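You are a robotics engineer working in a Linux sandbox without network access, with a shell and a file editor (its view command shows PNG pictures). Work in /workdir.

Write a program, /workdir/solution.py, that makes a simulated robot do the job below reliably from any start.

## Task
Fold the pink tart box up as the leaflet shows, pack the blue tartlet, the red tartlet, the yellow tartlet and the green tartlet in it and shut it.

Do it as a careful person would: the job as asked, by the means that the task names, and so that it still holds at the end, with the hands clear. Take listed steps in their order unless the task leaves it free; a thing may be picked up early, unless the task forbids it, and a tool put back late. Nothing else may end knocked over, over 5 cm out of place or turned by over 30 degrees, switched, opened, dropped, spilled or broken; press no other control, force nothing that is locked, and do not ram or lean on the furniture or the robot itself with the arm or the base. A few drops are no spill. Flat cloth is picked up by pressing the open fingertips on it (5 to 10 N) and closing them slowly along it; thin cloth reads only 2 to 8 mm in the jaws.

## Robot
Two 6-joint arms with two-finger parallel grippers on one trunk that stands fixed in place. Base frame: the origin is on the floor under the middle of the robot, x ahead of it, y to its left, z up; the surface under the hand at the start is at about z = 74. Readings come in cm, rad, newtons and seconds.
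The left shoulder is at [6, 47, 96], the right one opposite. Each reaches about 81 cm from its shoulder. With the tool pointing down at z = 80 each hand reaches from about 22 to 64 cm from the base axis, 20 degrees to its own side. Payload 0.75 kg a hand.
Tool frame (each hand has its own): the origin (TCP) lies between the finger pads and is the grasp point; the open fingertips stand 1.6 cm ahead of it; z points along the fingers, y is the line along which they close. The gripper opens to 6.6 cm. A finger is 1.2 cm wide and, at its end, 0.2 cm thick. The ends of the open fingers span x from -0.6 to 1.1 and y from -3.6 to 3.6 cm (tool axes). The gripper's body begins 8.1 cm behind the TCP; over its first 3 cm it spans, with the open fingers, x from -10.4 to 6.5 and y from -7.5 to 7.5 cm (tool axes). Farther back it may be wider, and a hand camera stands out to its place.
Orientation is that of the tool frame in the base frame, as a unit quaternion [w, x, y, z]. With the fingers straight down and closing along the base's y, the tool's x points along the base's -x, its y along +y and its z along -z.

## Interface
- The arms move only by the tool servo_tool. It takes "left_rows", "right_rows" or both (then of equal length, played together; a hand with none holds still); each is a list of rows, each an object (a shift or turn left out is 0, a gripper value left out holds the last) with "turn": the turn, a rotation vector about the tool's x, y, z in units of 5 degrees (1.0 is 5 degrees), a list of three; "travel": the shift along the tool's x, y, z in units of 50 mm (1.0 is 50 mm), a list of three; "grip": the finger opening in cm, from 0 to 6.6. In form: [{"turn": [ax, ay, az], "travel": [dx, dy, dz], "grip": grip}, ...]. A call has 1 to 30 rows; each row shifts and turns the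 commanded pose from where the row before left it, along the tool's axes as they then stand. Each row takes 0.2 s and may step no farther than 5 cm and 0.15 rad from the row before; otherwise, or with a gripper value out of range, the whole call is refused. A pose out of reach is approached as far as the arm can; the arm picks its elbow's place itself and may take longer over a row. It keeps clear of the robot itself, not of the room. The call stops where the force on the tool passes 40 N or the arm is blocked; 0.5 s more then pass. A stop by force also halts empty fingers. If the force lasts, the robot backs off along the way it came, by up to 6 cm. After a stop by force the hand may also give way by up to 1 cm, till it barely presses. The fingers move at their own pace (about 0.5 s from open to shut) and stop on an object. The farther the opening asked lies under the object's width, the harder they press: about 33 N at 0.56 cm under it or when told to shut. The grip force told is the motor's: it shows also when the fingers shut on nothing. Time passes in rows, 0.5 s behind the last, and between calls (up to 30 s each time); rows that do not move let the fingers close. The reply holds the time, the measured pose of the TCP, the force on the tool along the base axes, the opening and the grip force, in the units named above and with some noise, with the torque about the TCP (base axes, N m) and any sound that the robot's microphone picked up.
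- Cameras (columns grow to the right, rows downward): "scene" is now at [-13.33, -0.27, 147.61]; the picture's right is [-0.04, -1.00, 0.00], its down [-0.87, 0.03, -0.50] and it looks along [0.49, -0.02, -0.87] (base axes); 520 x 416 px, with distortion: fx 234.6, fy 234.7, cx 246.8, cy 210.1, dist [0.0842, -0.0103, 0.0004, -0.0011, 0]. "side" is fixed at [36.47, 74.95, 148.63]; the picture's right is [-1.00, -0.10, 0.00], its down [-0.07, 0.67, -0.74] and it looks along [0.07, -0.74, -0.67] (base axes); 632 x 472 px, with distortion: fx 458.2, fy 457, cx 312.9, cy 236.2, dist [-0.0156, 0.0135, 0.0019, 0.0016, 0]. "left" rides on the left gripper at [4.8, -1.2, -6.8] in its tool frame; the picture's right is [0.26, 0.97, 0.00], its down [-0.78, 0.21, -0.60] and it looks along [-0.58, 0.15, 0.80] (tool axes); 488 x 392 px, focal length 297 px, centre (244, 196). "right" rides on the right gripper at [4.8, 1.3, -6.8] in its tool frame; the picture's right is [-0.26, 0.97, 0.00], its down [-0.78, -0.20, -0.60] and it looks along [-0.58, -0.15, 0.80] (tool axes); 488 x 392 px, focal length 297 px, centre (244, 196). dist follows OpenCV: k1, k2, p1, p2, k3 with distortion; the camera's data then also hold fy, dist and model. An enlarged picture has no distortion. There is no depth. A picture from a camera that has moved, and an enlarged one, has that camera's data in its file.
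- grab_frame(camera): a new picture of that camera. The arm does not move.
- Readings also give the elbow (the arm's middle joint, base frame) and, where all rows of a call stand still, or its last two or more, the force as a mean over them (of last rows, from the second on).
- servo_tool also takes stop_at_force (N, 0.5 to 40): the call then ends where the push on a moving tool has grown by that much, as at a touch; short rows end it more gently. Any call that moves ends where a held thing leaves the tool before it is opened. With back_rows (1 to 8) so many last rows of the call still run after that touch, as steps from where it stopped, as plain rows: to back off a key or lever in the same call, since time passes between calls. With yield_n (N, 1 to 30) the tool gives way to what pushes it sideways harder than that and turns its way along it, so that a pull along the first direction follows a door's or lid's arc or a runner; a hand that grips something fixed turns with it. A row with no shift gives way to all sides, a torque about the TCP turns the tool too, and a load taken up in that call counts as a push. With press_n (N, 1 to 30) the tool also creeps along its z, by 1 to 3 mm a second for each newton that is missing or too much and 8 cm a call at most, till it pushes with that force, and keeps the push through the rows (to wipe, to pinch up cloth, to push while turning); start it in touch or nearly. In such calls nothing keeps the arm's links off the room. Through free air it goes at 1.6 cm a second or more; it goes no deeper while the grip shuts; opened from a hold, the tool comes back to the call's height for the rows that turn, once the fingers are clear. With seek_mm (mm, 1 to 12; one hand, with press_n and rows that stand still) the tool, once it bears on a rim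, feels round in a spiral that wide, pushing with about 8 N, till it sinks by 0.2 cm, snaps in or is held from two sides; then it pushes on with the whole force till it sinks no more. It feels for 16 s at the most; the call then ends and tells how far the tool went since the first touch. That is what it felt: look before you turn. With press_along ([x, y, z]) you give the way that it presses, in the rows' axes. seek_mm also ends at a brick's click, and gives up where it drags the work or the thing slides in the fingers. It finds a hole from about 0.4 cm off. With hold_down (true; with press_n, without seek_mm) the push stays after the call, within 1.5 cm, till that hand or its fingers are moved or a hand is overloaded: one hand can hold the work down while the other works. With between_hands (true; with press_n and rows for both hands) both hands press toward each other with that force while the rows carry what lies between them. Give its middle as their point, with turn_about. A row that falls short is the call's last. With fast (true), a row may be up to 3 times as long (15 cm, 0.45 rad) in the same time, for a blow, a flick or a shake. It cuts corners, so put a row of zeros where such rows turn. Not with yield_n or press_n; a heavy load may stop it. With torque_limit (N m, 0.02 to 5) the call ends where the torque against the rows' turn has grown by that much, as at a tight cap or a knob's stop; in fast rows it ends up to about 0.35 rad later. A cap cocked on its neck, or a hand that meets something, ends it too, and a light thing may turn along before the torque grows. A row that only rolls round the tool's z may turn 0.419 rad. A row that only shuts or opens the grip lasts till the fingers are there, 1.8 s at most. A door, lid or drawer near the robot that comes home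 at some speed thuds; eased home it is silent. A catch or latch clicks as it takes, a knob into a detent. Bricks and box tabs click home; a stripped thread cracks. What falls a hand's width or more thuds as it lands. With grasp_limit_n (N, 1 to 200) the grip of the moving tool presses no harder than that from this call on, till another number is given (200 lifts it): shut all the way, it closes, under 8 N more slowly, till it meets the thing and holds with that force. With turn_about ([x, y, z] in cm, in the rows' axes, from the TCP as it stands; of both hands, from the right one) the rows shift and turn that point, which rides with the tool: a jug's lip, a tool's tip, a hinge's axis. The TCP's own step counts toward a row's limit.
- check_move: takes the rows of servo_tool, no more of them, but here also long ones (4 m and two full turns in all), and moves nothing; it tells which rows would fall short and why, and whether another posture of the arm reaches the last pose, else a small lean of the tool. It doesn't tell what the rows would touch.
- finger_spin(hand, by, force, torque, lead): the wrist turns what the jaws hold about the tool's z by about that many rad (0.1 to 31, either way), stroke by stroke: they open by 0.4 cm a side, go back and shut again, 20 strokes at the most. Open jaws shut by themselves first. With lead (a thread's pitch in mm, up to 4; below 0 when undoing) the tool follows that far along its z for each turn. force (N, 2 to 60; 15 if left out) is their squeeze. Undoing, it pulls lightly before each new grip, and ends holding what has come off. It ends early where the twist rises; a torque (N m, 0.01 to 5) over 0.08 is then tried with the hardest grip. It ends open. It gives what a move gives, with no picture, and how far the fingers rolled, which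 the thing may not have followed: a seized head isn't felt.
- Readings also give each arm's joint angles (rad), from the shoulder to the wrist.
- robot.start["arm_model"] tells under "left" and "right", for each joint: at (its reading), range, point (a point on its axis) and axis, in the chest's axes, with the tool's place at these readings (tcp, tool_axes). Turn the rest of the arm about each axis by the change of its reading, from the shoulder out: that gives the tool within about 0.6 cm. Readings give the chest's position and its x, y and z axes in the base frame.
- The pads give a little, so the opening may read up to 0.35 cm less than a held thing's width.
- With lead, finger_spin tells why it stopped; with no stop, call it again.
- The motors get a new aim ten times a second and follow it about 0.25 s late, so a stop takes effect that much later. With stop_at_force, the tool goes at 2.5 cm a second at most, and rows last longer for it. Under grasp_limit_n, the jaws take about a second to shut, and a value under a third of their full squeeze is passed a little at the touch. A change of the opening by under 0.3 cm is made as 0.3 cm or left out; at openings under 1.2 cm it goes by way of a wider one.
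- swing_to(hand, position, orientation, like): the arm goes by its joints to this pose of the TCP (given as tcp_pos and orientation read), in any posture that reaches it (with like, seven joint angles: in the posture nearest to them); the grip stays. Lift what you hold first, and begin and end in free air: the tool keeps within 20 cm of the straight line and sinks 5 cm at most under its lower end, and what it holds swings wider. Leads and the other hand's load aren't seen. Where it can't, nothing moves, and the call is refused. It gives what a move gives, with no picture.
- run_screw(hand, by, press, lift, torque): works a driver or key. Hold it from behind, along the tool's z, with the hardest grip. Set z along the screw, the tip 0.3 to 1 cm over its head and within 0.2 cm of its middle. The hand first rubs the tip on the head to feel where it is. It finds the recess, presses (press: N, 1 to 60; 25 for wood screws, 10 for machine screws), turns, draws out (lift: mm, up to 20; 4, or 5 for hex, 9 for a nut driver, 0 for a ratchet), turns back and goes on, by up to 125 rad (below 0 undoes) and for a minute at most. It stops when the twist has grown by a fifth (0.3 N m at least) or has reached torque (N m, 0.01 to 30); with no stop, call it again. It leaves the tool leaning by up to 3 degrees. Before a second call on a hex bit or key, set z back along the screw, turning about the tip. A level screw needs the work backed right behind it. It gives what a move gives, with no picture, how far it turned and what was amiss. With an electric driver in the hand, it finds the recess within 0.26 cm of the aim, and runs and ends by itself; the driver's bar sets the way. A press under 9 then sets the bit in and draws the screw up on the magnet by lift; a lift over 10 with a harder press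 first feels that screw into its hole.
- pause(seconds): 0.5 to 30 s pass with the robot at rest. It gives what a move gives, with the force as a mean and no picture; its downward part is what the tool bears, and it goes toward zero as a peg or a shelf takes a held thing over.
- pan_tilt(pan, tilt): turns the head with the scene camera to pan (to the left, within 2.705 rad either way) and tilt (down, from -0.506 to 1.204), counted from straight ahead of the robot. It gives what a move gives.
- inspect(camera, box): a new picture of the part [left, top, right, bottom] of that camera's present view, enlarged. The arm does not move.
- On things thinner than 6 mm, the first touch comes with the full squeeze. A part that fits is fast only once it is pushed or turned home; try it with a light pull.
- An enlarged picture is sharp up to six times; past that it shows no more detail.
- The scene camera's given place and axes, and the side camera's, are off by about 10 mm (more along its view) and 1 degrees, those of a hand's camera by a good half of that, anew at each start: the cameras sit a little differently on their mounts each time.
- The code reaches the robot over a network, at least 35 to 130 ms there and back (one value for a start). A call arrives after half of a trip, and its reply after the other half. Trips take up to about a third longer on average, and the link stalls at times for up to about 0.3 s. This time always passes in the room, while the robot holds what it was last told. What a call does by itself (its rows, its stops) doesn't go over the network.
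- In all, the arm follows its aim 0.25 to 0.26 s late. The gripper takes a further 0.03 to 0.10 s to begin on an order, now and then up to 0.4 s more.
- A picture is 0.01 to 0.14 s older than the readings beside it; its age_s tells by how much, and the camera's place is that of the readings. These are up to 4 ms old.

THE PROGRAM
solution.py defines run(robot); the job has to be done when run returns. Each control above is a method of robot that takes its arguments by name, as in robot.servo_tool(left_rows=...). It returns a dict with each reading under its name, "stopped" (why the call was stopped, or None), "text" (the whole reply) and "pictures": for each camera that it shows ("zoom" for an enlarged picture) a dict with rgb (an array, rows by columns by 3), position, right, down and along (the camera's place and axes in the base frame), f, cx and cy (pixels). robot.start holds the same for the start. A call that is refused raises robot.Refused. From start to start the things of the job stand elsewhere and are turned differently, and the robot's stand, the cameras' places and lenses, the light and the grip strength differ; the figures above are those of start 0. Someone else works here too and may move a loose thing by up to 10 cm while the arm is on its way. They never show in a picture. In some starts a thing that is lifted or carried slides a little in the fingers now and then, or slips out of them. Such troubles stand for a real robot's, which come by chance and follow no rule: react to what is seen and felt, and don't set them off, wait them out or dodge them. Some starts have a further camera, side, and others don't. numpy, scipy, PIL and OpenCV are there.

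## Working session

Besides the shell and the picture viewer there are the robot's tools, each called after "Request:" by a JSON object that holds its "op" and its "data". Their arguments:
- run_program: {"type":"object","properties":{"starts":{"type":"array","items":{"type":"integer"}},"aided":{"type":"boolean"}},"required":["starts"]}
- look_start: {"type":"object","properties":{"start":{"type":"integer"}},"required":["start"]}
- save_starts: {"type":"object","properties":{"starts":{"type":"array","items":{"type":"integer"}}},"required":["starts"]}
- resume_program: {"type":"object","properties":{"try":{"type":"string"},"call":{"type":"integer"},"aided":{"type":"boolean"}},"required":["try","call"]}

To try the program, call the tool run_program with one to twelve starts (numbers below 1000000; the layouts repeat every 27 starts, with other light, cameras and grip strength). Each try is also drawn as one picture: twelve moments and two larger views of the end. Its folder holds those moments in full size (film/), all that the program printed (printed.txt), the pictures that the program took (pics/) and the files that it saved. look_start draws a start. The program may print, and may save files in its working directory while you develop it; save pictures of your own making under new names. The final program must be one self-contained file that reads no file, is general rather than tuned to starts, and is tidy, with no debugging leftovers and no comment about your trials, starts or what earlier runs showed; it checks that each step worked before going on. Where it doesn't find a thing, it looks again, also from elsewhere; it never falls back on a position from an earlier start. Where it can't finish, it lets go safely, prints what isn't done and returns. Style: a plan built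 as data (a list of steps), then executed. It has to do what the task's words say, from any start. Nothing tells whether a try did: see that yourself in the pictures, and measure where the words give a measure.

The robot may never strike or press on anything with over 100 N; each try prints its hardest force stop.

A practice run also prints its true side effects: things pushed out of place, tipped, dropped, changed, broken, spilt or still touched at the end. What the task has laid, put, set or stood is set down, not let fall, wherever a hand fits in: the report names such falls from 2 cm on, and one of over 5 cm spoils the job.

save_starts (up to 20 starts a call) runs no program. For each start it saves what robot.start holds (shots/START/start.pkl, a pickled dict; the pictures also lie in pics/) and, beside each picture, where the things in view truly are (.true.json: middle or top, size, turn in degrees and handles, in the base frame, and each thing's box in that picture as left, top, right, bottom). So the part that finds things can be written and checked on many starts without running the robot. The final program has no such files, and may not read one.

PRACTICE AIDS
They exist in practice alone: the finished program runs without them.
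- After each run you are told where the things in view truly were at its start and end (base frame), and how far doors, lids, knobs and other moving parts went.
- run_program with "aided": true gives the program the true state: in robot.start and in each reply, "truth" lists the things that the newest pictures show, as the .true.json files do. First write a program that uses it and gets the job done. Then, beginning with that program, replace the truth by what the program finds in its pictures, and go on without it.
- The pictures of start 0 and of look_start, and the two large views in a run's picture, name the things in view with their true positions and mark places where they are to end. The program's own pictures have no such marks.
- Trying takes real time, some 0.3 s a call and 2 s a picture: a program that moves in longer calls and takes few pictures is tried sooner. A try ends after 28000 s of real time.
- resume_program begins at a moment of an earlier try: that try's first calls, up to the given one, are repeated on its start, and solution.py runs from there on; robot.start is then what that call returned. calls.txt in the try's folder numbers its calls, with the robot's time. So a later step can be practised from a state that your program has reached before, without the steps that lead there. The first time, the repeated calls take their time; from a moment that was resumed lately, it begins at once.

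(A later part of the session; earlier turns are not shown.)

```bash
cd /workdir && cat dev/moves.py
```

```text
from functools import partial
from scipy.spatial import cKDTree
X, Y = np.eye(3)[:2]
MID = CARD / 2
HALF_TIP = 0.45
STAND = (17.5, 86.0)
SLOTS = [(1.7, 4.5), (-3.8, 1.8), (3.8, -1.0), (-1.5, -3.6)]
FINGERS = np.array([(a * (0.55 + wide * t), b * (0.01 + y + thick * t), TIP - 5.4 * t) for t in np.linspace(0, 1.2, 16)
                    for a in (-1, 0, 1) for b in (-1, 1) for wide, y, thick in ((1.75, 0, 0.52), (1.2, 0.1, 1.5), (0.6, 0.2, 2.5))])
WALLS = cKDTree(np.concatenate([np.linspace(a, b, 60) * (s, 1) for s in (-1, 1) for a, b in (
    ((8.16, -8.16), (8.16, 7.82)), ((0, -7.5), (8.16, -7.5)), ((0, -8.16), (8.16, -8.16)), ((2.3, 7.82), (8.16, 7.82)),
    ((7.5, 14.5), (7.5, 28.5)), ((0, 29.16), (7.2, 29.16)))]))


def stance(toward_x=0.0, toward_y=0.0, roll=0.0):
    """A tool that points down, rolled (0: closing along y), its wrist then leant toward y and toward x; in degrees."""
    a, b, c = np.radians([toward_x, toward_y, roll])
    return ry(a) @ rx(-b) @ rz(c) @ ry(np.pi)


def arc(out, angle):
    """The direction of a panel that lay along out and is raised by angle (degrees)."""
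    return out * np.cos(np.radians(angle)) + UP * np.sin(np.radians(angle))


def hand_balls(arm, q, grip):
    """Middles and radii of balls that enclose a hand and its forearm."""
    elbow, wrist, T = arm.kin.chain(q + arm.offset)
    balls = ([(0, y, -8.4, 2.2) for y in (-6, -3, 0, 3, 6)] + [(x, 0, -12.6, 3.1) for x in (-10.5, -7, -3.5)]
             + [(5, -1.2 * SIDE[arm.hand], -8, 1.9), (0, 0, -12, 4), (0, 0, -17, 4.2)]
             + [(0, s * (grip / 2 + y), z, r) for s in (-1, 1) for y, z, r in ((1.6, -5, 2.2), (0.8, -1.8, 1.4))])
    balls = np.array(balls, float)
    fore = wrist + np.linspace(0, 1, 7)[:, None] * (elbow - wrist)
    return np.r_[apply(T, balls[:, :3]), fore], np.r_[balls[:, 3], np.full(7, 4.2)]


class Bench:
    """Moves given in the box's frame: y to the lid, x away from the robot, mirrored where the lid lies to the right."""

    def __init__(self, rig, B):
        self.rig = rig
        self.mirror = np.diag([1.0, np.sign(B[0, 0]), 1.0, 1.0])
        self.front, self.back = ("right", "left") if B[0, 0] > 0 else ("left", "right")
        self.B = B @ np.diag([np.sign(B[0, 0]), 1.0, 1.0, 1.0])

    def goal(self, R, point, grip=0.0, finger=None, push=(0, 0, 0), corner=-UP):
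        """The tool turned as R with a fingertip's corner at point; finger and corner are the ways in which they lie."""
        y = 0.0 if finger is None else np.sign(R[:, 1] @ finger) * grip / 2
        tip = np.array([HALF_TIP * np.clip(R[:, 0] @ corner * 5, -1, 1), y, TIP])
        goal = Goal(self.B @ frame(R, point - R @ tip) @ self.mirror, grip, self.B[:3, :3] @ push)
        goal.tip = self.mirror[:3, :3] @ tip
        return goal

    def leeway(self, hand, goals):
        """How well a path keeps off joint limits, the table, the robot's stand and the other hand; 1 or more is good."""
        arm, other = self.rig.arm[hand], self.rig.arm["left" if hand == "right" else "right"]
        there, size = hand_balls(other, other.aim, other.grip)
        worst = []
        for goal in goals:
            q = arm.solve(goal.at)
            if q is None:
                return -9.0
            here, radii = hand_balls(arm, q, goal.grip)
            inside = np.abs(apply(inv(self.B), here[:11])[:, :2]).max(1) < 8.2 + radii[:11] / 2
            worst.append([(q[4] - 0.1) / 0.25, (q[2] - 0.4) / 0.45, (3.0 - abs(q[3])) / 0.2, (3.0 - abs(q[5])) / 0.15,
                          (np.linalg.norm(here[:, None] - there, axis=2) - radii[:, None] - size).min() / 1.5,
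                          (np.where(inside, here[:11, 2] - 4.0, here[:11, 2]) - radii[:11] - TABLE).min() / 2.5,
                          (np.maximum(here[:, 0] - STAND[0], here[:, 2] - STAND[1]) - radii).min() / 0.5])
        self.why = np.min(worst, 0).round(1)
        return np.min(worst)

    def choose(self, hand, path, options):
        """The first of some options whose path has enough leeway, else the one with the most."""
        scores = [min(self.leeway(hand, path(option)), 1.0) for option in options]
        best = options[int(np.argmax(scores))]
        self.leeway(hand, path(best)); note(self, "choose %s %s" % (best, self.why))
        if max(scores) < 0:
            raise Failed(f"the {hand} hand has no room")
        return best

    def where(self, hand, goal):
        """Where the point that a goal places truly is."""
        return apply(inv(self.B) @ self.rig.arm[hand].pose(), goal.tip)

    def run(self, hand, goals, speed=2.0, rows=1, **options):
        if not self.rig.run([{hand: goal, "rows": rows} for goal in goals], speed, **options):
            raise Failed(f"the {hand} hand was stopped")

    def rise(self, hand, height=14.0, grip=None):
        arm = self.rig.arm[hand]
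        T = arm.goal()
        self.run(hand, [Goal(shifted(T, UP * max(TABLE + height - T[2, 3], 0)), grip)], 3.0)

    def park(self, hand):
        self.rise(hand)
        s = SIDE[hand]
        self.rig.move(3.5, True, **{hand: Goal(frame(stance(-10, 10 * s, -45 * s), [32, 30 * s, TABLE + 22]))})

    def hover(self, hand, goal, gap=1.0, height=12.0, settle=True):
        """Comes down from above to rest a gap over a goal."""
        T = goal.at
        if not self.rig.move(3.5, True, **{hand: Goal(shifted(T, UP * max(TABLE + height - T[2, 3], gap)), goal.grip)}):
            raise Failed(f"the {hand} hand was stopped")
        self.run(hand, [Goal(shifted(T, UP * gap))])
        if settle:
            self.rig.settle(hand)

    def plant(self, hand, goal, force):
        self.run(hand, [goal, Goal(push=-UP * force)], rows=3)

    def bear(self, hand, reading):
        """Presses harder till the hand's force reading has come up to a value."""
        arm = self.rig.arm[hand]
        for _ in range(4):
            missing = reading - np.linalg.norm(arm.force)
            if missing > 1.2:
                self.run(hand, [Goal(push=arm.push - UP * min(missing / 1.7, 5))] * 4)

    def hold(self, hand, R, x, y, force=14.0):
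        goal = self.goal(R, [x, y, CARD])
        self.hover(hand, goal)
        self.plant(hand, goal, force)

    def insist(self, hand, goal, normal, times=4, wait=1.5):
        """Changes the push along a normal until the fingertip rests at its goal."""
        arm, n = self.rig.arm[hand], self.B[:3, :3] @ normal
        for _ in range(times):
            self.rig.take(self.rig.robot.pause(seconds=wait))
            miss = (apply(goal.at, goal.tip) - apply(arm.pose(), goal.tip)) @ n
            give = ((arm.kin.jacobian(arm.q)[:3].T @ n) ** 2 / arm.STIFF).sum() / 100
            note(self, "insist %.2f %.1f" % (miss, arm.push @ n), hand, goal)
            if abs(miss) > 0.08:
                self.run(hand, [Goal(push=arm.push + n * np.clip(miss / give, -3, 3))], rows=2)

    def wait(self, seconds):
        self.rig.take(self.rig.robot.pause(seconds=seconds))

    def prying(self, how, hinge, out, width, angle, shut=0.0, push=(0, 0, 0)):
        """The hand astride a flat panel, rocked by an angle over the fingertip at the hinge."""
        R = rot(np.cross(out, UP) * np.radians(angle - 3)) @ stance(*how)
        return self.goal(R, hinge - out * 0.25 + UP * MID, width + 0.85 - shut, -out, push)

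    def pry(self, hand, how, hinge, out, width, angle=36):
        """Lifts a flat panel's edge: pinches it between hinge and edge, and rocks the hand over the inner fingertip."""
        at, arm = partial(self.prying, how, hinge, out, width), self.rig.arm[hand]

        def squeeze(a):
            goal = at(a, 0.35, -UP * 11)
            goal.grip = width - 1.8
            return goal
        for attempt in range(4):
            self.hover(hand, at(0))
            self.plant(hand, at(0), 11)
            note(self, "planted", hand, at(0))
            self.run(hand, [squeeze(a) for a in np.arange(0, 4.5, 0.8)], rows=2, grasp_limit_n=6)
            g = lambda a: at(a, width + 0.85 - arm.width)
            note(self, "pinched", hand, g(5))
            if arm.width > width - 1.2:
                self.run(hand, [squeeze(a) for a in range(6, angle + 1, 2)])
                self.wait(3)
                note(self, "pried", hand, g(angle))
            held = arm.width > width - 1.4
            self.run(hand, [at(angle if held else 5, 0, -UP * 3)], rows=3)
            self.run(hand, [at(2)], rows=3, grasp_limit_n=200)
            if held:
                return
            self.rise(hand)
            self.locate()
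        raise Failed("a panel's edge could not be lifted")

    def sweeping(self, how, hinge, out, width, angle, force=0.0):
        """The outer fingertip behind a panel that is raised by an angle."""
        along, normal = arc(out, angle), arc(out, angle + 90)
        if angle < 90:
            point = hinge + along * (width - min((90 - angle) / 45, 1)) - UP * 1.3 + out * MID
        else:
            point = hinge + along * (width - 1.3) - normal * MID
        point[2] = max(point[2], 0.4)
        return self.goal(stance(*how), point, width + 0.7, out, normal * force * min(angle / 90, 1))

    def crease(self, hand, stances, hinge, out, width, angle, force):
        """Pries a flat panel up, takes it round its hinge, and holds it overbent till the crease has set."""
        self.locate()
        hinge = np.array([*hinge, MID])
        how = self.choose(hand, lambda how: [self.prying(how, hinge, out, width, a) for a in (0, 18, 36)]
                          + [self.sweeping(how, hinge, out, width, a) for a in (45, 90, angle)], stances)
        self.pry(hand, how, hinge, out, width)
        at = partial(self.sweeping, how, hinge, out, width, force=force)
        self.run(hand, [at(15)], 0.5)
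        self.run(hand, [at(a) for a in np.arange(21, 90, 7.0)])
        note(self, "up", hand, at(84))
        self.run(hand, [at(a) for a in np.linspace(90, angle, 9)])
        self.insist(hand, at(angle), arc(out, angle + 90))
        note(self, "set", hand, at(angle), shot=1)
        self.run(hand, [at(a, force=0) for a in np.linspace(angle, 100, 5)] + [self.goal(stance(*how), hinge + out * 1.5 + UP * (width - 0.5), width + 0.7, out)])
        self.rise(hand)
        note(self, "free")

    def tuck(self, hand, stances, s, e, angle=150):
        """Turns an ear in with the outer finger, then pinches it against its side till the crease has set."""
        self.locate()
        root, outward = np.array([s * 8.16, e * 7.82, 1.8]), s * X

        def along(a):
            return e * Y * np.cos(np.radians(a)) - outward * np.sin(np.radians(a))

        def turn(how, a, gap=0.0):
            return self.goal(stance(*how), root + along(a) * 4.3 - along(a + 90) * (MID + gap), min(OPEN, 3.0 - min(a, 0) / 12), outward, along(a + 90) * max(a, 0) / 90, -e * Y)

        def pinch(how, a, gap=0.0):
            point = root + along(a) * 4.3 - along(a + 90) * (MID + gap)
            grip = min(OPEN, (root - point) @ outward + MID + max(135 - a, 0) / 25)
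            return self.goal(stance(*how), point, grip, -outward, corner=-e * Y)
        how = self.choose(hand, lambda how: [turn(how, -45, 1.6), turn(how, 95), pinch(how, 28, 1.2), pinch(how, 90), pinch(how, angle)], stances)
        self.hover(hand, turn(how, -45, 1.6), 0.0, settle=False)
        self.run(hand, [turn(how, -30, 1.0), turn(how, -15, 0.4)] + [turn(how, a) for a in range(0, 101, 10)], 0.9)
        self.wait(3)
        note(self, "turned", hand, turn(how, 100), shot=1)
        self.run(hand, [turn(how, a) for a in range(80, 39, -20)] + [turn(how, 35, 0.5)])
        self.rise(hand, 9.5)
        self.hover(hand, pinch(how, 28, 1.2), 0.0, 9.5)
        note(self, "again", hand, pinch(how, 28, 1.2))
        self.run(hand, [pinch(how, a) for a in np.linspace(45, angle, 15)])
        self.wait(9)
        note(self, "nipped", hand, pinch(how, angle), shot=1)
        self.run(hand, [pinch(how, a) for a in np.linspace(angle, 90, 5)] + [pinch(how, 85, 1.0)])
        self.rise(hand)
        note(self, "free")

    @staticmethod
    def chain(wall, bend, reach):
        """A point of the inner wall, with the front wall raised by one angle and the inner wall bent from it by another."""
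        return np.array([0, -8.16, MID]) + arc(-Y, wall) * 5.7 + arc(-Y, wall + np.interp(bend, [0, 110, 180], [0, 18, 75])) * 0.67 + arc(-Y, wall + bend) * reach

    def through(self, at, *keys, n=4):
        return [at(*v) for a, b in zip(keys, keys[1:]) for v in np.linspace(a, b, n + 1)[1:]]

    def raise_front(self, hand, stances):
        """Takes the inner wall by its faces, stands the front wall up by it, and holds it till the crease has set."""
        self.locate()
        hinge = np.array([0, -14.53, MID])
        how = self.choose(hand, lambda how: [self.prying(how, hinge, -Y, 5.34, a) for a in (0, 18, 36)], stances)
        self.pry(hand, how, hinge, -Y, 5.34)

        def lift(wall, bend, lap, grip):
            point = self.chain(wall, bend, 5.34 - min((90 - wall - bend) / 45, 1)) - UP * lap - Y * MID
            point[2] = max(point[2], 0.4)
            return self.goal(stance(*how), point, grip, -Y)

        def carry(wall, bend, grip, force):
            return self.goal(stance(how[0], wall + bend - 90, how[2]), self.chain(wall, bend, 2.9), grip, push=Y * force)
        self.run(hand, [lift(0, 15, 1.3, 6.0)], 0.5)
        self.run(hand, self.through(lift, (0, 15, 1.3, 6.0), (0, 35, 1.3, 5.0), (3, 60, 1.6, 3.5), (10, 80, 2.4, 1.6), n=5), 0.6)
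        note(self, "lifted", hand, lift(10, 80, 2.4, 1.6), shot=1, az=180, el=10)
        self.run(hand, [carry(10, 80, 0, 1)], rows=4)
        note(self, "taken", hand, carry(10, 80, 0, 1), shot=1, az=180, el=10)
        self.run(hand, self.through(carry, (10, 80, 0, 1), (50, 42, 0, 2), (86, 10, 0, 2), n=7))
        self.wait(8)
        note(self, "up", hand, carry(86, 10, 0, 2), shot=2, az=180, el=10)
        self.run(hand, self.through(carry, (86, 10, 0, 2), (55, 22, 0, 0), (55, 22, 3, 0)))
        self.run(hand, [Goal(self.rig.arm[hand].goal() @ frame(p=[0, 0, -4.5]))])
        note(self, "free", shot=1, az=180, el=10)

    def roll(self, hand, holder, x=3.5):
        """Curls the inner wall over the ears with one finger while the other backs the front wall, and pinches it."""
        self.locate()
        self.rig.heard = ""

        def at(wall, bend, lean, slack):
            point = self.chain(wall, bend, 3.7) - arc(-Y, wall + bend + 90) * (MID + 0.2 * (wall + bend < 150)) + X * x
            grip = min(OPEN, max(point[1] + 8.16 + MID, 0.95) / np.cos(np.radians(lean)) + slack)
            return self.goal(stance(0, -lean, 0), point, grip, Y, arc(-Y, wall + bend + 90) * min(bend, 100, 200 - bend) / 40)
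        keys = [(28, 10, 35, 4), (51, 12, 35, 4), (72, 28, 35, 4), (86, 48, 35, 3), (90, 85, 32, 0.8), (90, 125, 24, 0.6)]
        self.choose(hand, lambda _: [at(*key) for key in keys], [0])
        first = at(*keys[0])
        self.run(hand, [Goal(shifted(first.at, UP * 6 - self.B[:3, 1] * 1), first.grip), first])
        note(self, "behind", hand, first, shot=1, az=180, el=10)
        self.run(hand, self.through(at, *keys[:4]), 0.8)
        note(self, "wall", hand, at(*keys[3]), shot=1, az=180, el=10)
        self.run(hand, self.through(at, *keys[3:], n=6), 0.8)
        note(self, "over", hand, at(*keys[5]), shot=2, az=180, el=10)
        self.rise(holder)
        self.park(holder)
        self.run(hand, self.through(at, keys[5], (90, 150, 8, 0.6), (90, 165, 0, 0.3)), rows=2)
        note(self, "down", hand, at(90, 165, 0, 0.3))
        nip = self.goal(stance(), [x, -7.82, 2.3], 0, push=-UP * 5)
        self.run(hand, [nip], rows=10)
        note(self, "nip", hand, nip, shot=2, az=180, el=10)

    def latch(self, hand, pincher, stances):
        """Presses the rolled wall's top down while the pinch is eased, till the tabs click into their slots."""
        self.locate()
        y = apply(inv(self.B) @ self.rig.arm[pincher].pose(), [0, 0, TIP])[1] + 0.45

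        def at(how, up=0.0):
            return self.goal(stance(*how), [-5.5, y, 6.1 + up])

        def away(how):
            return Goal(shifted(at(how, 5).at, self.B[:3, :3] @ [-3, 3, 0]), 0)
        how = self.choose(hand, lambda how: [at(how), at(how, 1.5), away(how)], stances)
        self.rig.move(3.5, True, **{hand: away(how)})
        self.run(hand, [at(how, 1.0)])
        self.rig.settle(hand)
        note(self, "hover", hand, at(how, 1.0), shot=1, az=200, el=15)
        self.plant(hand, at(how), 8)
        note(self, "planted", hand, at(how))
        self.run(pincher, [Goal(grip=0)], rows=3, grasp_limit_n=6)
        for reading, grip in ((20, 0), (25, 0), (30, 0), (33, 0), (33, 0.95), (35, 0.95), (35, 1.25), (35, 0)):
            if "click" not in self.rig.heard:
                self.bear(hand, reading)
                self.run(pincher, [Goal(grip=grip)])
                self.wait(4)
                note(self, "eased %d %.1f %.2f" % (reading, grip, self.rig.arm[pincher].width), hand, at(how))
        note(self, "latched", hand, at(how), shot=2, az=200, el=15)
        self.run(pincher, [Goal(grip=2.6 if "click" in self.rig.heard else OPEN)] * 3)
        self.run(hand, [at(how), at(how, 1.5)], rows=3)
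        self.run(hand, [away(how)], 3.0)
        self.run(pincher, [Goal(shifted(self.rig.arm[pincher].pose(), UP * 7))], grasp_limit_n=200)
        self.park(hand)
        if "click" not in self.rig.heard:
            raise Failed("the tabs did not click home")

    @staticmethod
    def cover(wall, lid, along=15.3, flap=0.0, reach=0.0):
        """A point of the lid or its flap, with the back wall, the lid and the flap each raised by their angle."""
        return np.array([0, 8.16, MID]) + arc(Y, wall) * 5.7 + arc(Y, wall + lid) * along + arc(Y, wall + lid + flap) * reach

    def behind_lid(self, wall, lid, along, lean, force=0.0):
        """The shut fingers against the outer face of the lid, or of the back wall where along is negative."""
        normal = arc(Y, wall + lid * (along > 0) + 90)
        point = self.cover(wall, lid * (along > 0), along) - normal * MID
        return self.goal(stance(0, lean, -90), point, push=normal * force, corner=normal)

    def steady(self, hand):
        """Lays the open fingers across the front wall's top and bears down on it."""
        self.locate()
        R = stance(0, -50, 90)
        goal = self.goal(R, np.array([0, -7.45, 6.0]) + unit(R @ [-0.324, 0, 1]) * 1.2, 5.0)
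        self.hover(hand, goal)
        self.plant(hand, goal, 14)
        note(self, "steady", hand, goal)

    def lift_lid(self, hand, flap):
        """Lifts the lid by its flap till the creases have set enough for a finger to get under it."""
        self.locate()

        def at(wall, lid, grip=0.0, back=0.0):
            return self.goal(rx(np.radians(wall + lid + flap - 90)) @ stance(-((wall + lid) / 15.5) ** 2), self.cover(wall, lid, 15.3, flap, 2.2 + back), grip, corner=np.zeros(3))
        self.choose(hand, lambda _: [at(0, 0, 4, 4), at(0, 0), at(46, 28)], [0])
        self.hover(hand, at(0, 0, 4, 4), 0.0, settle=False)
        self.run(hand, [at(0, 0, 4)])
        self.rig.settle(hand)
        self.run(hand, [at(0, 0)], rows=7, grasp_limit_n=6)
        note(self, "taken", hand, at(0, 0), shot=2, az=180, el=10, at=(0, 12, 8), half=24)
        self.run(hand, self.through(at, (0, 0), (46, 28), n=24))
        self.wait(8)
        note(self, "lifted", hand, at(46, 28), shot=2, az=180, el=10, at=(0, 12, 8), half=24)
        self.run(hand, self.through(at, (46, 28), (17, 7), n=12) + [at(17, 7, 4)] * 3 + [at(17, 7, 4, 4.5)])
        note(self, "left", hand, at(17, 7), shot=1, az=180, el=10, at=(0, 12, 8), half=24)

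    def stand_lid(self, hand):
        """Gets a finger under the lid's end, stands the lid up, and holds it till the creases have set."""
        at = self.behind_lid
        keys = [(7, 3, 12.6, 56, 0), (25, 12, 12.6, 56, 0.3), (78, 42, 12.6, 50, 1)]
        away = Goal(shifted(at(*keys[0]).at, self.B[:3, 1] * 11), 0)
        self.choose(hand, lambda _: [away] + [at(*key) for key in keys], [0])
        self.hover(hand, away, 0.0, 14, settle=False)
        self.run(hand, [at(*keys[0])])
        note(self, "under", hand, at(*keys[0]), shot=2, az=180, el=10, at=(0, 12, 8), half=24)
        self.run(hand, self.through(at, *keys, n=16), 1.0)
        self.wait(8)
        note(self, "stood", hand, at(*keys[2]), shot=2, az=180, el=10, at=(0, 12, 8), half=24)
        self.run(hand, self.through(at, keys[2], (34, 14, 12.6, 60, 0), n=12))
        note(self, "left", hand, at(34, 14, 12.6, 60), shot=1, az=180, el=10, at=(0, 12, 8), half=24)

    def shut(self, hand, guide):
        """Stands the back wall against the ears, lays the lid over, and tucks the flap in."""
        at = self.behind_lid

        def go(a, b, wait):
            self.run(hand, self.through(at, a, b, n=14), 1.0)
            self.wait(wait)
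            note(self, "lid %d %d" % b[:2], hand, at(*b), shot=2, az=180, el=10, at=(0, 5, 8), half=20)

        def stop(gap, z=4.4):
            return self.goal(stance(0, -50, 90), [0, -8.3 - gap, z], 5.0, corner=Y)

        def flap(lid, angle, gap=0.0):
            normal = arc(Y, 90 + lid + angle + 90)
            return self.goal(stance(0, -55, 90), self.cover(90, lid, 15.3, angle, 2.8) - normal * (MID + gap), 5.0, corner=Y, push=normal * (gap == 0))
        keys = [(34, 14, 3, 63, 0), (65, 20, 3, 60, 1), (93, 28, 3, 55, 2.5), (92, 64, 3.2, 45, 3.5)]
        self.choose(hand, lambda _: [at(*key) for key in keys], [0])
        self.run(guide, [Goal(), Goal(shifted(self.rig.arm[guide].goal(), UP * 3)), stop(3.0, 8.5), stop(3.0)], 1.5, 2)
        self.locate()
        self.run(guide, [stop(0.1)], 1.0)
        note(self, "backstop", guide, stop(0), shot=2, az=180, el=10, at=(0, 5, 8), half=20)
        self.run(hand, [at(*keys[0])])
        go(*keys[:2], 3)
        go(*keys[1:3], 6)
        go(*keys[2:4], 3)
        self.run(guide, [stop(6), stop(7, 11), flap(62, 45, 2.0), flap(64, 60, 0.1), flap(66, 80), flap(68, 104)], 1.0)
        note(self, "guide", guide, flap(68, 104), shot=2, az=180, el=10)
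        self.rig.run([{hand: at(91, a, 3.2, 42, 4.5), guide: flap(np.clip(a, 68, 76), 106)} for a in np.linspace(64, 80, 15)], 1.0)
        note(self, "entered", guide, flap(76, 106), shot=2, az=180, el=10)
        self.run(guide, [Goal(shifted(flap(76, 106).at, -self.B[:3, 1] * 4))], 1.0)
        note(self, "alone", hand, at(91, 80, 3.2, 42), shot=1, az=180, el=10)
        press = self.goal(stance(0, -45, 90), self.cover(90, 90, 13.5) + UP * MID, 5.0)
        self.run(guide, [Goal(shifted(press.at, UP * 6 - self.B[:3, 1] * 5)), Goal(shifted(press.at, UP * 5))])
        self.run(guide, [press, Goal(push=-UP * 10)], 0.5, 3)
        self.run(hand, [Goal(), Goal(shifted(self.rig.arm[hand].goal(), UP * 5 + self.B[:3, 1] * 3))], rows=2)
        self.wait(10)
        note(self, "pressed", guide, press, shot=2, az=180, el=10)
        self.run(guide, [press], rows=3)
        self.rise(guide, 20)
        note(self, "released", shot=2, az=180, el=10)
        self.wait(8)
        self.park(guide)
        self.park(hand)

    def finger_room(self, goal, tartlets):
        """How far the fingers keep off the open box's walls and off some tartlets."""
        points = apply(goal.at, FINGERS + np.sign(FINGERS * Y) * goal.grip / 2)
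        local = apply(inv(self.B), points)
        body = np.interp(points[:, 2] - TABLE, [2.0, 3.2, 3.3], [2.7, 1.0, -9])
        return min([WALLS.query(local[local[:, 2] < 6.1, :2])[0].min() - 0.2]
                   + [(np.linalg.norm(points[:, :2] - p[:2], axis=1) - body).min() for p in tartlets])

    def grasp(self, hand, foot, turn, lean, grip):
        """The fingertips on either side of a tartlet's wall; turn counts from the way that the arm reaches out."""
        way = foot - self.rig.arm[hand].kin.shoulder
        R = rz(np.arctan2(way[1], way[0]) + np.radians(turn)) @ ry(np.pi - np.radians(lean))
        goal = Goal(frame(R, foot + UP * (0.6 + abs(lean) / 120) - R[:, 2] * (TIP - 0.15)), grip)
        goal.tip = np.array([0, 0, TIP])
        return goal

    def best_grasp(self, hand, foot, lean, grip, others):
        """The score and turn of the grasp that has the most room."""
        options = []
        for turn in range(-160, 161, 10):
            goal = self.grasp(hand, foot, turn, lean, grip)
            room = self.leeway(hand, [goal, Goal(shifted(goal.at, UP * 8), grip)])
            options.append((min(room, 1.0, self.finger_room(goal, others) / 0.7) - abs(turn) / 1500, turn))
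        return max(options)

    def plan_carry(self, foot, others):
        """The hand, lean, turns and slot with which a tartlet is best packed."""
        slots = [apply(self.B, [x, y, CARD]) for x, y in SLOTS]
        options = []
        for hand, own in ((self.back, slots[:2]), (self.front, slots[2:])):
            for lean in (0, 10, -10, 20, -20, 30, -30, 40):
                a, pick = self.best_grasp(hand, foot, lean, OPEN, others)
                for i, slot in enumerate(slots if a > 0 else []):
                    if all(np.linalg.norm(slot[:2] - p[:2]) > 4.5 for p in others):
                        b, place = self.best_grasp(hand, slot, lean, 5.8, others)
                        options.append((min(a, b) + 0.25 * any(slot is s for s in own) - abs(lean) / 500, hand, lean, pick, place, i))
        note(self, "plan %s" % (max(options, default=None),))
        if not options:
            raise Failed("a tartlet is out of reach")
        _, hand, lean, pick, place, i = max(options)
        return hand, lean, pick, place, slots[i]

    def pack(self, colour):
        self.locate()
        others = self.find_tartlets()
        foot = others.pop(colour)
        hand, lean, pick, place, slot = self.plan_carry(foot, list(others.values()))
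        arm = self.rig.arm[hand]
        take = self.grasp(hand, foot, pick, lean, OPEN)
        look = shifted(take.at, -(take.at @ arm.camera)[:3, 2] * 6)
        self.hover(hand, Goal(shifted(look, UP * max(take.at[2, 3] + 4.5 - look[2, 3], 0)), OPEN), 0.0, 11, settle=False)
        picture = hand_picture(self.rig, hand)
        score, rough = spot(picture, colour)
        foot, share = fit_tartlet(picture, colour, rough)
        note(self, "seen %s %.2f %.2f" % (foot, score, share))
        take = self.grasp(hand, foot, pick, lean, OPEN)
        self.run(hand, [Goal(shifted(take.at, UP * 3))])
        self.rig.settle(hand)
        self.run(hand, [take], 0.8)
        self.rig.settle(hand)
        self.run(hand, [Goal(grip=0.0)], rows=8, grasp_limit_n=5)
        note(self, "taken", hand, take, shot=2, at=apply(inv(self.B), foot), half=6)
        self.run(hand, [Goal(shifted(take.at, UP * 7))], 1.0)
        picture = hand_picture(self.rig, hand)
        expected = apply(arm.pose() @ inv(take.at), foot)
        held, share = fit_tartlet(picture, colour, expected, 1.0)
        note(self, "held %s %.2f" % (held - expected, share))
        way = [self.grasp(hand, foot + (slot - foot) * t + UP * 7, pick + (place - pick) * t, lean, 0.0) for t in np.linspace(0, 1, 6)[1:]]
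        self.run(hand, way, 2.0, joints=True)
        self.rig.settle(hand)
        hand_picture(self.rig, hand)
        put = self.grasp(hand, slot + UP * 0.2, place, lean, 0.0)
        self.run(hand, [Goal(shifted(put.at, UP * 3.0))], 1.2)
        self.rig.settle(hand)
        self.run(hand, [put], 0.5)
        note(self, "put", hand, put, shot=2)
        self.run(hand, [Goal(grip=5.85)] * 3)
        self.run(hand, [Goal(shifted(put.at, UP * 8))], 1.5)
        self.park(hand)

    def slide(self, hand, way):
        """Drags the box by the hand that holds it down."""
        arm, way = self.rig.arm[hand], np.array(way, float)
        self.run(hand, [Goal(push=-UP * 7), Goal(shifted(arm.goal(), way), push=unit(way) * 3 - UP * 7), Goal(push=-UP * 7), Goal(push=arm.push)], 0.5, 3)
```

```bash
cd /workdir && cat dev/e9.py dev/dbg.py dev/tart.py dev/calib.py
```

```text
def centre(b,hand):
    b.locate(); d=39.8-b.B[0,3]
    if abs(d)>.7: b.slide(hand,[d,0,0])
lean=lambda e,ys:[(0,e*y,e*90) for y in ys]
def held(b): b.park(b.front); b.park(b.back); b.locate(); b.hold(b.back,stance(0,36,-90),0,5.5,14); centre(b,b.back)
def sides(b):
    for s in(1,-1): centre(b,b.back); b.crease(b.front,lean(-1,(12,20,5,25,0)),(s*8.16,-3.5),s*X,5.71,155,4.0)
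def fears(b):
    for s in(1,-1): centre(b,b.back); b.tuck(b.front,lean(-1,(24,20)),s,-1,153)
def bears(b):
    b.park(b.front); b.park(b.back); b.locate(); b.hold(b.front,stance(0,-20,-90),0,-1.5)
    for s in(1,-1): centre(b,b.front); b.tuck(b.back,lean(1,(24,20)),s,1,152)
def hold2(b): b.locate(); b.park(b.back); b.park(b.front); b.hold(b.back,stance(0,22,90),0,2)
def front(b): b.raise_front(b.front,[(x,0,0) for x in(0,-10,10)])
def roll(b): b.roll(b.front,b.back)
def latch(b): b.latch(b.back,b.front,[(-30,15,-90),(-30,20,-90),(-35,20,-90)])
def shift(b):
    b.park(b.front); b.locate(); b.hold(b.front,stance(0,-22,90),0,3.5); b.slide(b.front,[39.8-b.B[0,3],-1.6-b.B[1,3],0])
def hold3(b):
    b.rise(b.front); b.locate(); how=b.choose(b.front,lambda h:[b.goal(stance(*h),[-2.5,15.5,CARD])],[(-30,-20,45),(-30,-25,45),(-35,-20,45)]); b.hold(b.front,stance(*how),-2.5,15.5)
def wings(b):
    for s in(1,-1): b.crease(b.back,lean(1,(12,20,5,25,0))+[(0,y,-90) for y in(12,20,25)],(s*7.7,23.5),s*X,4.85,163,3.0)
def flap(b): b.crease(b.back,[(x,0,r) for r in(0,180) for x in(0,10,20)],(3.0,29.16),Y,4.79,108,2.0)
def pack(b):
    b.park(b.back); b.park(b.front)
    for c in('blue','red','yellow','green'): b.pack(c)
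    log({k:apply(inv(b.B),v)[:2] for k,v in b.find_tartlets().items()})
def lift(b): b.park(b.back); b.park(b.front); b.steady(b.front); b.lift_lid(b.back,62); b.stand_lid(b.back)
def shut(b): b.shut(b.back,b.front)
PLAN=[(f.__name__,f) for f in(held,sides,fears,bears,hold2,front,roll,latch,shift,hold3,wings,flap,lift,shut)]
def run(robot): stages(robot,PLAN,'042_start25/state_304.pkl','flap','shut')
import pickle,os,sys
np.set_printoptions(precision=2,suppress=True,linewidth=200)
def truth_of(r): return {t['name'].replace('pink tart box ','').replace('pink tart ',''):t for t in r.get('truth',[])}
def true_box(r):
    th=truth_of(r); b=th['box']; return (b['centre'][0],b['centre'][1],np.radians(b['yaw']))
def short(n): return ''.join(w[0] for w in n.split()) if n not in('lid','box') else n
def state(r):
    th=truth_of(r); b=th.get('box',{})
    return '%s %s t%s | '%(b.get('centre'),b.get('yaw'),b.get('tilt'))+' '.join('%s=%.0f'%(short(k),t['now']) for k,t in sorted(th.items()) if 'now' in t and abs(t['now'])>.5)
def zoom(robot,P,half,cam='scene',p=None):
    p=p or robot.start['pictures'].get(cam) or CAMS[cam]
    u,v=project(p,inv(camera_frame(p)),np.array(P,float))[0]; half=half*p['f']/np.linalg.norm(np.array(P)-p['position'])
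    H,W=p['rgb'].shape[:2] if 'rgb' in p else p['shape']
    return robot.inspect(camera=cam,box=[int(max(0,u-half*1.25)),int(max(0,v-half)),int(min(W,u+half*1.25)),int(min(H,v+half))])
def sound(r): return ' '.join(l for l in r['text'].split('\n') if any(w in l.lower() for w in('click','thud','sound','heard','crack')))
KNOWN=('stops so far','time_s','left_','right_','chest','head pan','left joints allow','right joints allow')
def log(*a):
    with open('log.txt','a') as f: print(*a,file=f)
class Spy:
    def __init__(s,robot,n=0): s._r=robot; s.start=robot.start; s.Refused=robot.Refused; s.log=[]; s.n=n; s.last=robot.start
    def __getattr__(s,name):
        def f(**kw):
            r=getattr(s._r,name)(**kw); s.n+=1
            odd=[l for l in r.get('text','').split('\n') if l and not l.startswith(KNOWN)]
            if odd and name not in('inspect','grab_frame'): log('   #%d'%s.n,name,str(odd)[:230])
            s.log.append((name,kw,{k:v for k,v in r.items() if k!='pictures'})); s.last=r
            return r
        return f
    def save(s): pickle.dump(s.log,open('spy.pkl','wb'))
import io
class Pk(pickle.Pickler):
    def persistent_id(s,o):
        if isinstance(o,Spy): return 'robot'
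        if isinstance(o,type) and globals().get(o.__name__) is o and o.__module__==__name__: return o.__name__
def snapshot(rig,**more):
    robot=rig.robot; Pk(open('state_%d.pkl'%robot.n,'wb')).dump((robot.n,robot.start,rig,more)); log('snapshot',robot.n)
def restore(robot,path):
    spy=Spy(robot); u=type('U',(pickle.Unpickler,),dict(persistent_load=lambda s,i:spy if i=='robot' else globals()[i]))(open('/workdir/runs/'+path,'rb'))
    spy.n,spy.start,rig,more=u.load(); return rig,more
LOCAL='LOCAL' in os.environ; MUTE=os.environ.get('MUTE','').split(',')
def note(b,tag,hand=None,goal=None,shot=0,**view):
    rig=b.rig; robot=rig.robot; s=''
    if LOCAL and shot: robot._r.shot(tag,**view)
    if not LOCAL and shot>1: zoom(robot,apply(b.B,view.get('at',[0,0,3])),view.get('half',15),view.get('cam','side'))
    if tag.split()[0] in MUTE: return
    if goal is not None:
        p=b.where(hand,goal); e=p-apply(inv(b.B)@goal.at,goal.tip)
        s='at %.1f,%.1f,%.2f e %.1f,%.1f,%.1f g%.2f/%.0f'%(*p,*e,rig.arm[hand].width,rig.reply[hand+'_gripper_force'])+' P%.0f F%.0f,%.0f,%.0f'%(np.linalg.norm(rig.arm[hand].push),*rig.arm[hand].force)
    th=truth_of(rig.reply); x=th.get('box'); pose='' if not x else '%.1f,%.1f,%.0f'%(*x['centre'][:2],x['yaw'])+(' t%d'%x['tilt'] if x['tilt'] else '')
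    ang={short(k):round(t['now']) for k,t in sorted(th.items()) if 'now' in t}; ang['box']=pose; old=getattr(b,'_ang',{}); b._ang=dict(old,**ang)
    log('#%d'%robot.n,tag,s,'|',' '.join('%s=%s'%kv for kv in ang.items() if kv[1]!=old.get(kv[0],0)),'| '+robot._r.contacts() if LOCAL else '')
def true_frame(rig): return flat_frame(*true_box(rig.reply))
def stages(robot,plan,real,first,last):
    """runs plan [(name,fn(b))] from stage first to stage last, from a snapshot"""
    names=[n for n,_ in plan]
    if LOCAL:
        first,last=os.environ.get('FROM',names[0]),os.environ.get('TO',names[-1]); i=names.index(first)
        if i: rig,m=restore(robot,'../snap/%s.pkl'%names[i-1]); robot.load(m['sim'])
        else: rig=Rig(Spy(robot)); m=dict(B=true_frame(rig))
    else: rig,m=restore(robot,real)
    B=m['B'].copy(); B[:3,0]=np.cross(B[:3,1],B[:3,2]); b=Bench(rig,B); b.__dict__.update(m.get('mem',{}))
    for name,fn in plan[names.index(first):names.index(last)+1]:
        try: fn(b)
        except Failed as e: log('FAILED',name,e); note(b,name,shot=2); return
        note(b,'== '+name,shot=2); mem={k:v for k,v in b.__dict__.items() if k not in('rig','B','mirror','front','back')}
        if LOCAL: os.makedirs('/workdir/snap',exist_ok=True); Pk(open('/workdir/snap/%s.pkl'%name,'wb')).dump((rig.robot.n,rig.robot.start,rig,dict(B=b.B,sim=robot.dump(),mem=mem)))
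        else: snapshot(rig,B=b.B,mem=mem)
def locate(b):
    if not LOCAL: zoom(b.rig.robot,apply(b.B,[0,7,3]),24,'scene')
    if not LOCAL: b.rig.reply=dict(b.rig.reply,truth=zoom(b.rig.robot,apply(b.B,[0,5,3]),24,'side')['truth'])
    th=truth_of(b.rig.reply); x,y,a=true_box(b.rig.reply)
    if 'pivot' in th.get('lid flap',{}) and th['lid flap']['pivot'][2]<74.5: p=th['lid flap']['pivot']; a=np.arctan2(p[1]-y,p[0]-x)-np.pi/2
    b.B=flat_frame(x+(0 if LOCAL else .86),y,a)@np.diag([b.mirror[1,1],1,1,1])
Bench.locate=locate
def find_tartlets(b):
    th=truth_of(b.rig.reply)
    if not LOCAL:
        th={}
        for y in(-35,0,35): th.update(truth_of(zoom(b.rig.robot,[45,y,75],22,'side')))
        th.update(truth_of(b.rig.robot.grab_frame(camera='scene')))
    out=b.__dict__.setdefault('tarts',{}); out.update({k.split()[0]:np.array([t['centre'][0]+(0 if LOCAL else .86),t['centre'][1],TABLE]) for k,t in th.items() if k.endswith('tartlet') and 'goal' not in k}); return dict(out)
Bench.find_tartlets=find_tartlets
GLAZE = {"blue": (-0.34, 0.58), "red": (0.9, 0.16), "yellow": (0.2, -0.98), "green": (-0.4, -0.65)}
AROUND = np.c_[np.cos(np.arange(36) * np.pi / 18), np.sin(np.arange(36) * np.pi / 18)]
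TARTLET = np.concatenate([np.c_[AROUND * r, np.full(36, z)] for r, z in ((2.45, 0.1), (2.65, 0.8), (2.7, 1.7), (1.9, 2.35), (1.0, 2.8))])


def tints(picture):
    """The logarithms of red and of blue over green, counted from those of the table; zero on the dark robot."""
    if "tint" not in picture:
        f = cv2.GaussianBlur(picture["rgb"].astype("f4"), (0, 0), 1.0) + 8
        tint = np.log(f[..., ::2] / f[..., 1:2])
        plain = (np.abs(tint - (0.13, -0.21)) < 0.16).all(-1) & (f[..., 1] > 80)
        table = np.median(tint[plain], 0) if plain.mean() > 0.02 else (0.13, -0.21)
        picture["tint"] = ((tint - table) * (f.max(-1, keepdims=True) > 55)).astype("f4")
    return picture["tint"]


def glazed(picture, colour):
    tint, glaze = tints(picture), np.array(GLAZE[colour])
    along, across = tint @ unit(glaze), tint @ unit([glaze[1], -glaze[0]])
    return (along > (0.72 if colour in ("red", "yellow") else 0.5) * np.linalg.norm(glaze)) & (np.abs(across) < 0.33 * along)


def top_view(picture, image, corner, size, z, step):
    """An image resampled on a level plane; rows run along x and columns along y."""
    x, y = np.mgrid[:size[0]:step, :size[1]:step]
    uv, depth = project(picture, inv(picture["frame"]), np.stack([x + corner[0], y + corner[1], x * 0 + z], -1))
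    uv[depth < 1] = -9
    return cv2.remap(image.astype("f4"), np.clip(uv, -9, 9999).astype("f4"), None, cv2.INTER_LINEAR)


def spot(picture, colour):
    """How much the best patch of a picture looks like a tartlet of a colour, and where that stands."""
    corner, step = np.array([15.0, -75.0]), 0.25
    glaze = top_view(picture, glazed(picture, colour), corner, (65, 150), TABLE + 2.3, step)
    r = np.hypot(*np.mgrid[-20:21, -20:21]) * step
    disc, ring = r < 2.2, (r > 3.2) & (r < 5)
    score = cv2.filter2D(glaze, -1, disc / disc.sum() - 2 * ring / ring.sum())
    return score.max(), np.r_[corner + np.array(np.unravel_index(score.argmax(), score.shape)) * step, TABLE]


def fit_tartlet(picture, colour, point, height_doubt=0.4):
    """The middle of a tartlet's foot from its outline in a near picture, and the share of the outline that agrees."""
    view = inv(picture["frame"])
    mask = cv2.morphologyEx((glazed(picture, colour) | (tints(picture)[..., 1] < -0.17)).astype("u1"), cv2.MORPH_OPEN, np.ones((3, 3)))
    v, u = np.nonzero(mask)
    x, share = np.array(point, float), 0.0
    for slack in (0.9, 0.5, 0.3):
        uv, depth = project(picture, view, TARTLET + x)
        scale = picture["f"] / depth.mean()
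        reach = np.c_[u, v] @ AROUND.T
        reach = reach[(reach < (uv @ AROUND.T).max(0) + slack * scale).all(1)]
        if len(reach) < 200:
            return x, 0.0

        def errors(p):
            return ((project(picture, view, TARTLET + p)[0] @ AROUND.T).max(0) - reach.max(0) + 1) / scale / 0.15
        x = least_squares(lambda p: np.r_[errors(p), 2 * (p[2] - point[2]) / height_doubt], x, loss="cauchy").x
        share = (np.abs(errors(x)) < 1).mean()
    return x, share
from scipy.ndimage import map_coordinates
from scipy.optimize import least_squares


def camera_frame(picture):
    u, _, v = np.linalg.svd(np.c_[picture["right"], picture["down"], picture["along"]])
    return frame(u @ v, picture["position"])


def project(picture, T, points):
    """Pixels and depths of points, T taking them into the camera's frame."""
    P = apply(T, points)
    z = np.maximum(P[..., 2], 1e-3)
    return np.stack([P[..., 0] / z * picture["f"] + picture["cx"], P[..., 1] / z * picture["f"] + picture["cy"]], -1), P[..., 2]


def pinkness(rgb):
    f = cv2.GaussianBlur(rgb.astype("f4"), (0, 0), 0.8)
    return (f[..., 0] + f[..., 2]) / 2 - f[..., 1], f.max(-1)


def along_outline(polygon, step=0.5):
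    points, normals = [], []
    for a, b in zip(polygon, np.roll(polygon, -1, 0)):
        length = np.linalg.norm(b - a)
        if length >= 0.8:
            n = int(length / step)
            points += list(a + ((np.arange(n) + 0.5) / n)[:, None] * (b - a))
            normals += [np.array([b[1] - a[1], a[0] - b[0]]) / length] * n
    return np.array(points), np.array(normals)


RIM, RIM_OUT = (np.c_[v, np.full(len(v), z)] for v, z in zip(along_outline(OUTLINE), (CARD, 0)))


def match_rim(picture, T, radius):
    """Points of the flat blank's rim, the pixels where they are seen, and the edge normals there."""
    if "pink" not in picture:
        picture["pink"], bright = pinkness(picture["rgb"])
        picture["dark"] = cv2.dilate(cv2.erode((bright < 55).astype("u1"), np.ones((5, 5))), np.ones((11, 11)))
    uv, depth = project(picture, T, RIM)
    n = project(picture, T, RIM + 0.01 * np.cross(UP, RIM_OUT))[0] - uv
    n = np.c_[n[:, 1], -n[:, 0]] / (np.linalg.norm(n, axis=1)[:, None] + 1e-12)
    n *= np.sign(((project(picture, T, RIM + 0.01 * RIM_OUT)[0] - uv) * n).sum(1))[:, None]
    t = np.arange(-radius - 2, radius + 2.1, 0.5)
    S = uv[:, None] + t[None, :, None] * n[:, None]
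    value = map_coordinates(picture["pink"], [S[..., 1], S[..., 0]], order=1, cval=np.nan)
    dark = map_coordinates(picture["dark"], [S[..., 1], S[..., 0]], order=0, cval=1)
    drop, t = value[:, :-8] - value[:, 8:], t[4:-4]
    drop[(dark[:, :-8] > 0) | (dark[:, 8:] > 0) | np.isnan(drop)] = 0
    drop *= np.exp(-0.5 * (t / radius / 1.2) ** 2)
    k = drop.argmax(1)
    ok = (drop.max(1) > 10) & (depth > 3) & (k > 0) & (k < len(t) - 1)
    w = np.maximum(drop - 0.6 * drop.max(1)[:, None], 0) * (np.abs(np.arange(len(t)) - k[:, None]) < 6)
    seen = uv + ((w * t).sum(1) / (w.sum(1) + 1e-9))[:, None] * n
    return RIM[ok], seen[ok], n[ok]


def rim_error(picture, T, match):
    return ((project(picture, T, match[0])[0] - match[1]) * match[2]).sum(1)


def fit_rim(picture, T, radii=(40, 25, 12, 6, 3)):
    """The blank's frame in the camera's, refined from T, with its match and the count of points that agree."""
    x = np.zeros(6)
    for radius in radii:
        match = match_rim(picture, delta(x) @ T, radius)
        if len(match[0]) < 20:
            return T, match, 0
        x = least_squares(lambda x: np.r_[rim_error(picture, delta(x) @ T, match), x / [2, 2, 2, .1, .1, .1] * radius / 6], x,
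                          loss="cauchy", f_scale=max(0.7, radius / 5), x_scale=[1, 1, 1, .03, .03, .03]).x
    T = delta(x) @ T
    return T, match, int((np.abs(rim_error(picture, T, match)) < 0.7).sum())


def flat_frame(x, y, yaw):
    return frame(rz(yaw), [x, y, TABLE])


def hand_picture(rig, hand):
    arm = rig.arm[hand]
    picture = dict(rig.robot.grab_frame(camera=hand)["pictures"][hand], hand=hand)
    if not hasattr(arm, "camera"):
        arm.camera = inv(read_pose(rig.robot.start, hand)) @ camera_frame(rig.robot.start["pictures"][hand])
    q = arm.kin.ik(camera_frame(picture) @ inv(arm.camera), arm.q)
    picture["q"] = q if q is not None and np.abs(q - arm.q).max() < 0.02 else arm.q
    picture["frame"] = hand_camera(rig, picture)
    return picture


def hand_camera(rig, picture):
    arm = rig.arm[picture["hand"]]
    return arm.kin.fk(picture["q"] + arm.offset) @ arm.camera @ arm.mount


def adjust(rig, views, box):
    """Joint offsets, camera mounts and the blank's place that explain all hand views at once."""
    spread = np.r_[np.radians([1.2, 0.5, 0.5, 2.5, 2.5, 2.5]), 0.5, 0.5, 0.8, 0.007, 0.007, 0.007]
    spread = np.r_[spread, spread, 1.5, 1.5, 0.03]

    def use(x):
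        for arm, part in zip(rig.arm.values(), (x[:12], x[12:24])):
            arm.offset, arm.mount = part[:6], delta(part[6:])
        return flat_frame(*(np.array(box) + x[24:]))

    def errors(x):
        B = use(x * spread)
        return np.concatenate([rim_error(p, inv(hand_camera(rig, p)) @ B, match) / 2 for p, match in views] + [x])
    fit = least_squares(errors, np.zeros(27), loss="soft_l1")
    return use(fit.x * spread), 2 * np.median(np.abs(fit.fun[:-27]))


def aim_tool(point, azimuth, tilt, roll=0.0, tip=(0, 0, TIP)):
    """The tool leaning by tilt from straight down toward azimuth, with its point tip at point."""
    R = rz(azimuth) @ ry(np.pi - tilt) @ rz(roll)
    return frame(R, np.asarray(point, float) - R @ tip)


def calibrate(rig, box):
    B, views = flat_frame(*box), []
    middle = apply(B, [0, 7, 0])
    for turn, tilt, roll, distance in ((0, 0.0, 0, 20), (-0.2, 0.5, 0.9, 17), (0.2, 0.3, -0.7, 17), (0, 0.15, 1.5, 15), (0, 0.15, -1.3, 15)):
        stage = {}
        for hand, arm in rig.arm.items():
            for back in np.arange(0, 20, 2.0):
                d = middle - arm.kin.shoulder
                azimuth = np.arctan2(d[1], d[0]) + turn * SIDE[hand]
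                T = aim_tool([0, 0, 0], azimuth, tilt, roll * SIDE[hand])
                look = unit(T[:3, :3] @ [-0.4, 0, 0.9])
                T = shifted(T, middle - look * distance - back * unit(d * [1, 1, 0]))
                T[2, 3] = max(T[2, 3], TABLE + 11)
                T[0, 3] = np.clip(T[0, 3], 20, 48)
                T[1, 3] = SIDE[hand] * max(SIDE[hand] * (T[1, 3] - middle[1]), 13) + middle[1]
                q = arm.solve(T)
                if q is not None and q[2] > 0.6 and q[4] > 0.3:
                    stage[hand] = Goal(q, OPEN)
                    break
        if not stage:
            continue
        rig.move(speed=3.0, **stage)
        for hand in stage:
            picture = hand_picture(rig, hand)
            _, match, good = fit_rim(picture, inv(hand_camera(rig, picture)) @ B)
            if good > 50 and good > 0.75 * len(match[0]):
                views.append((picture, match))
        B, miss = adjust(rig, views, box)
    return B
```

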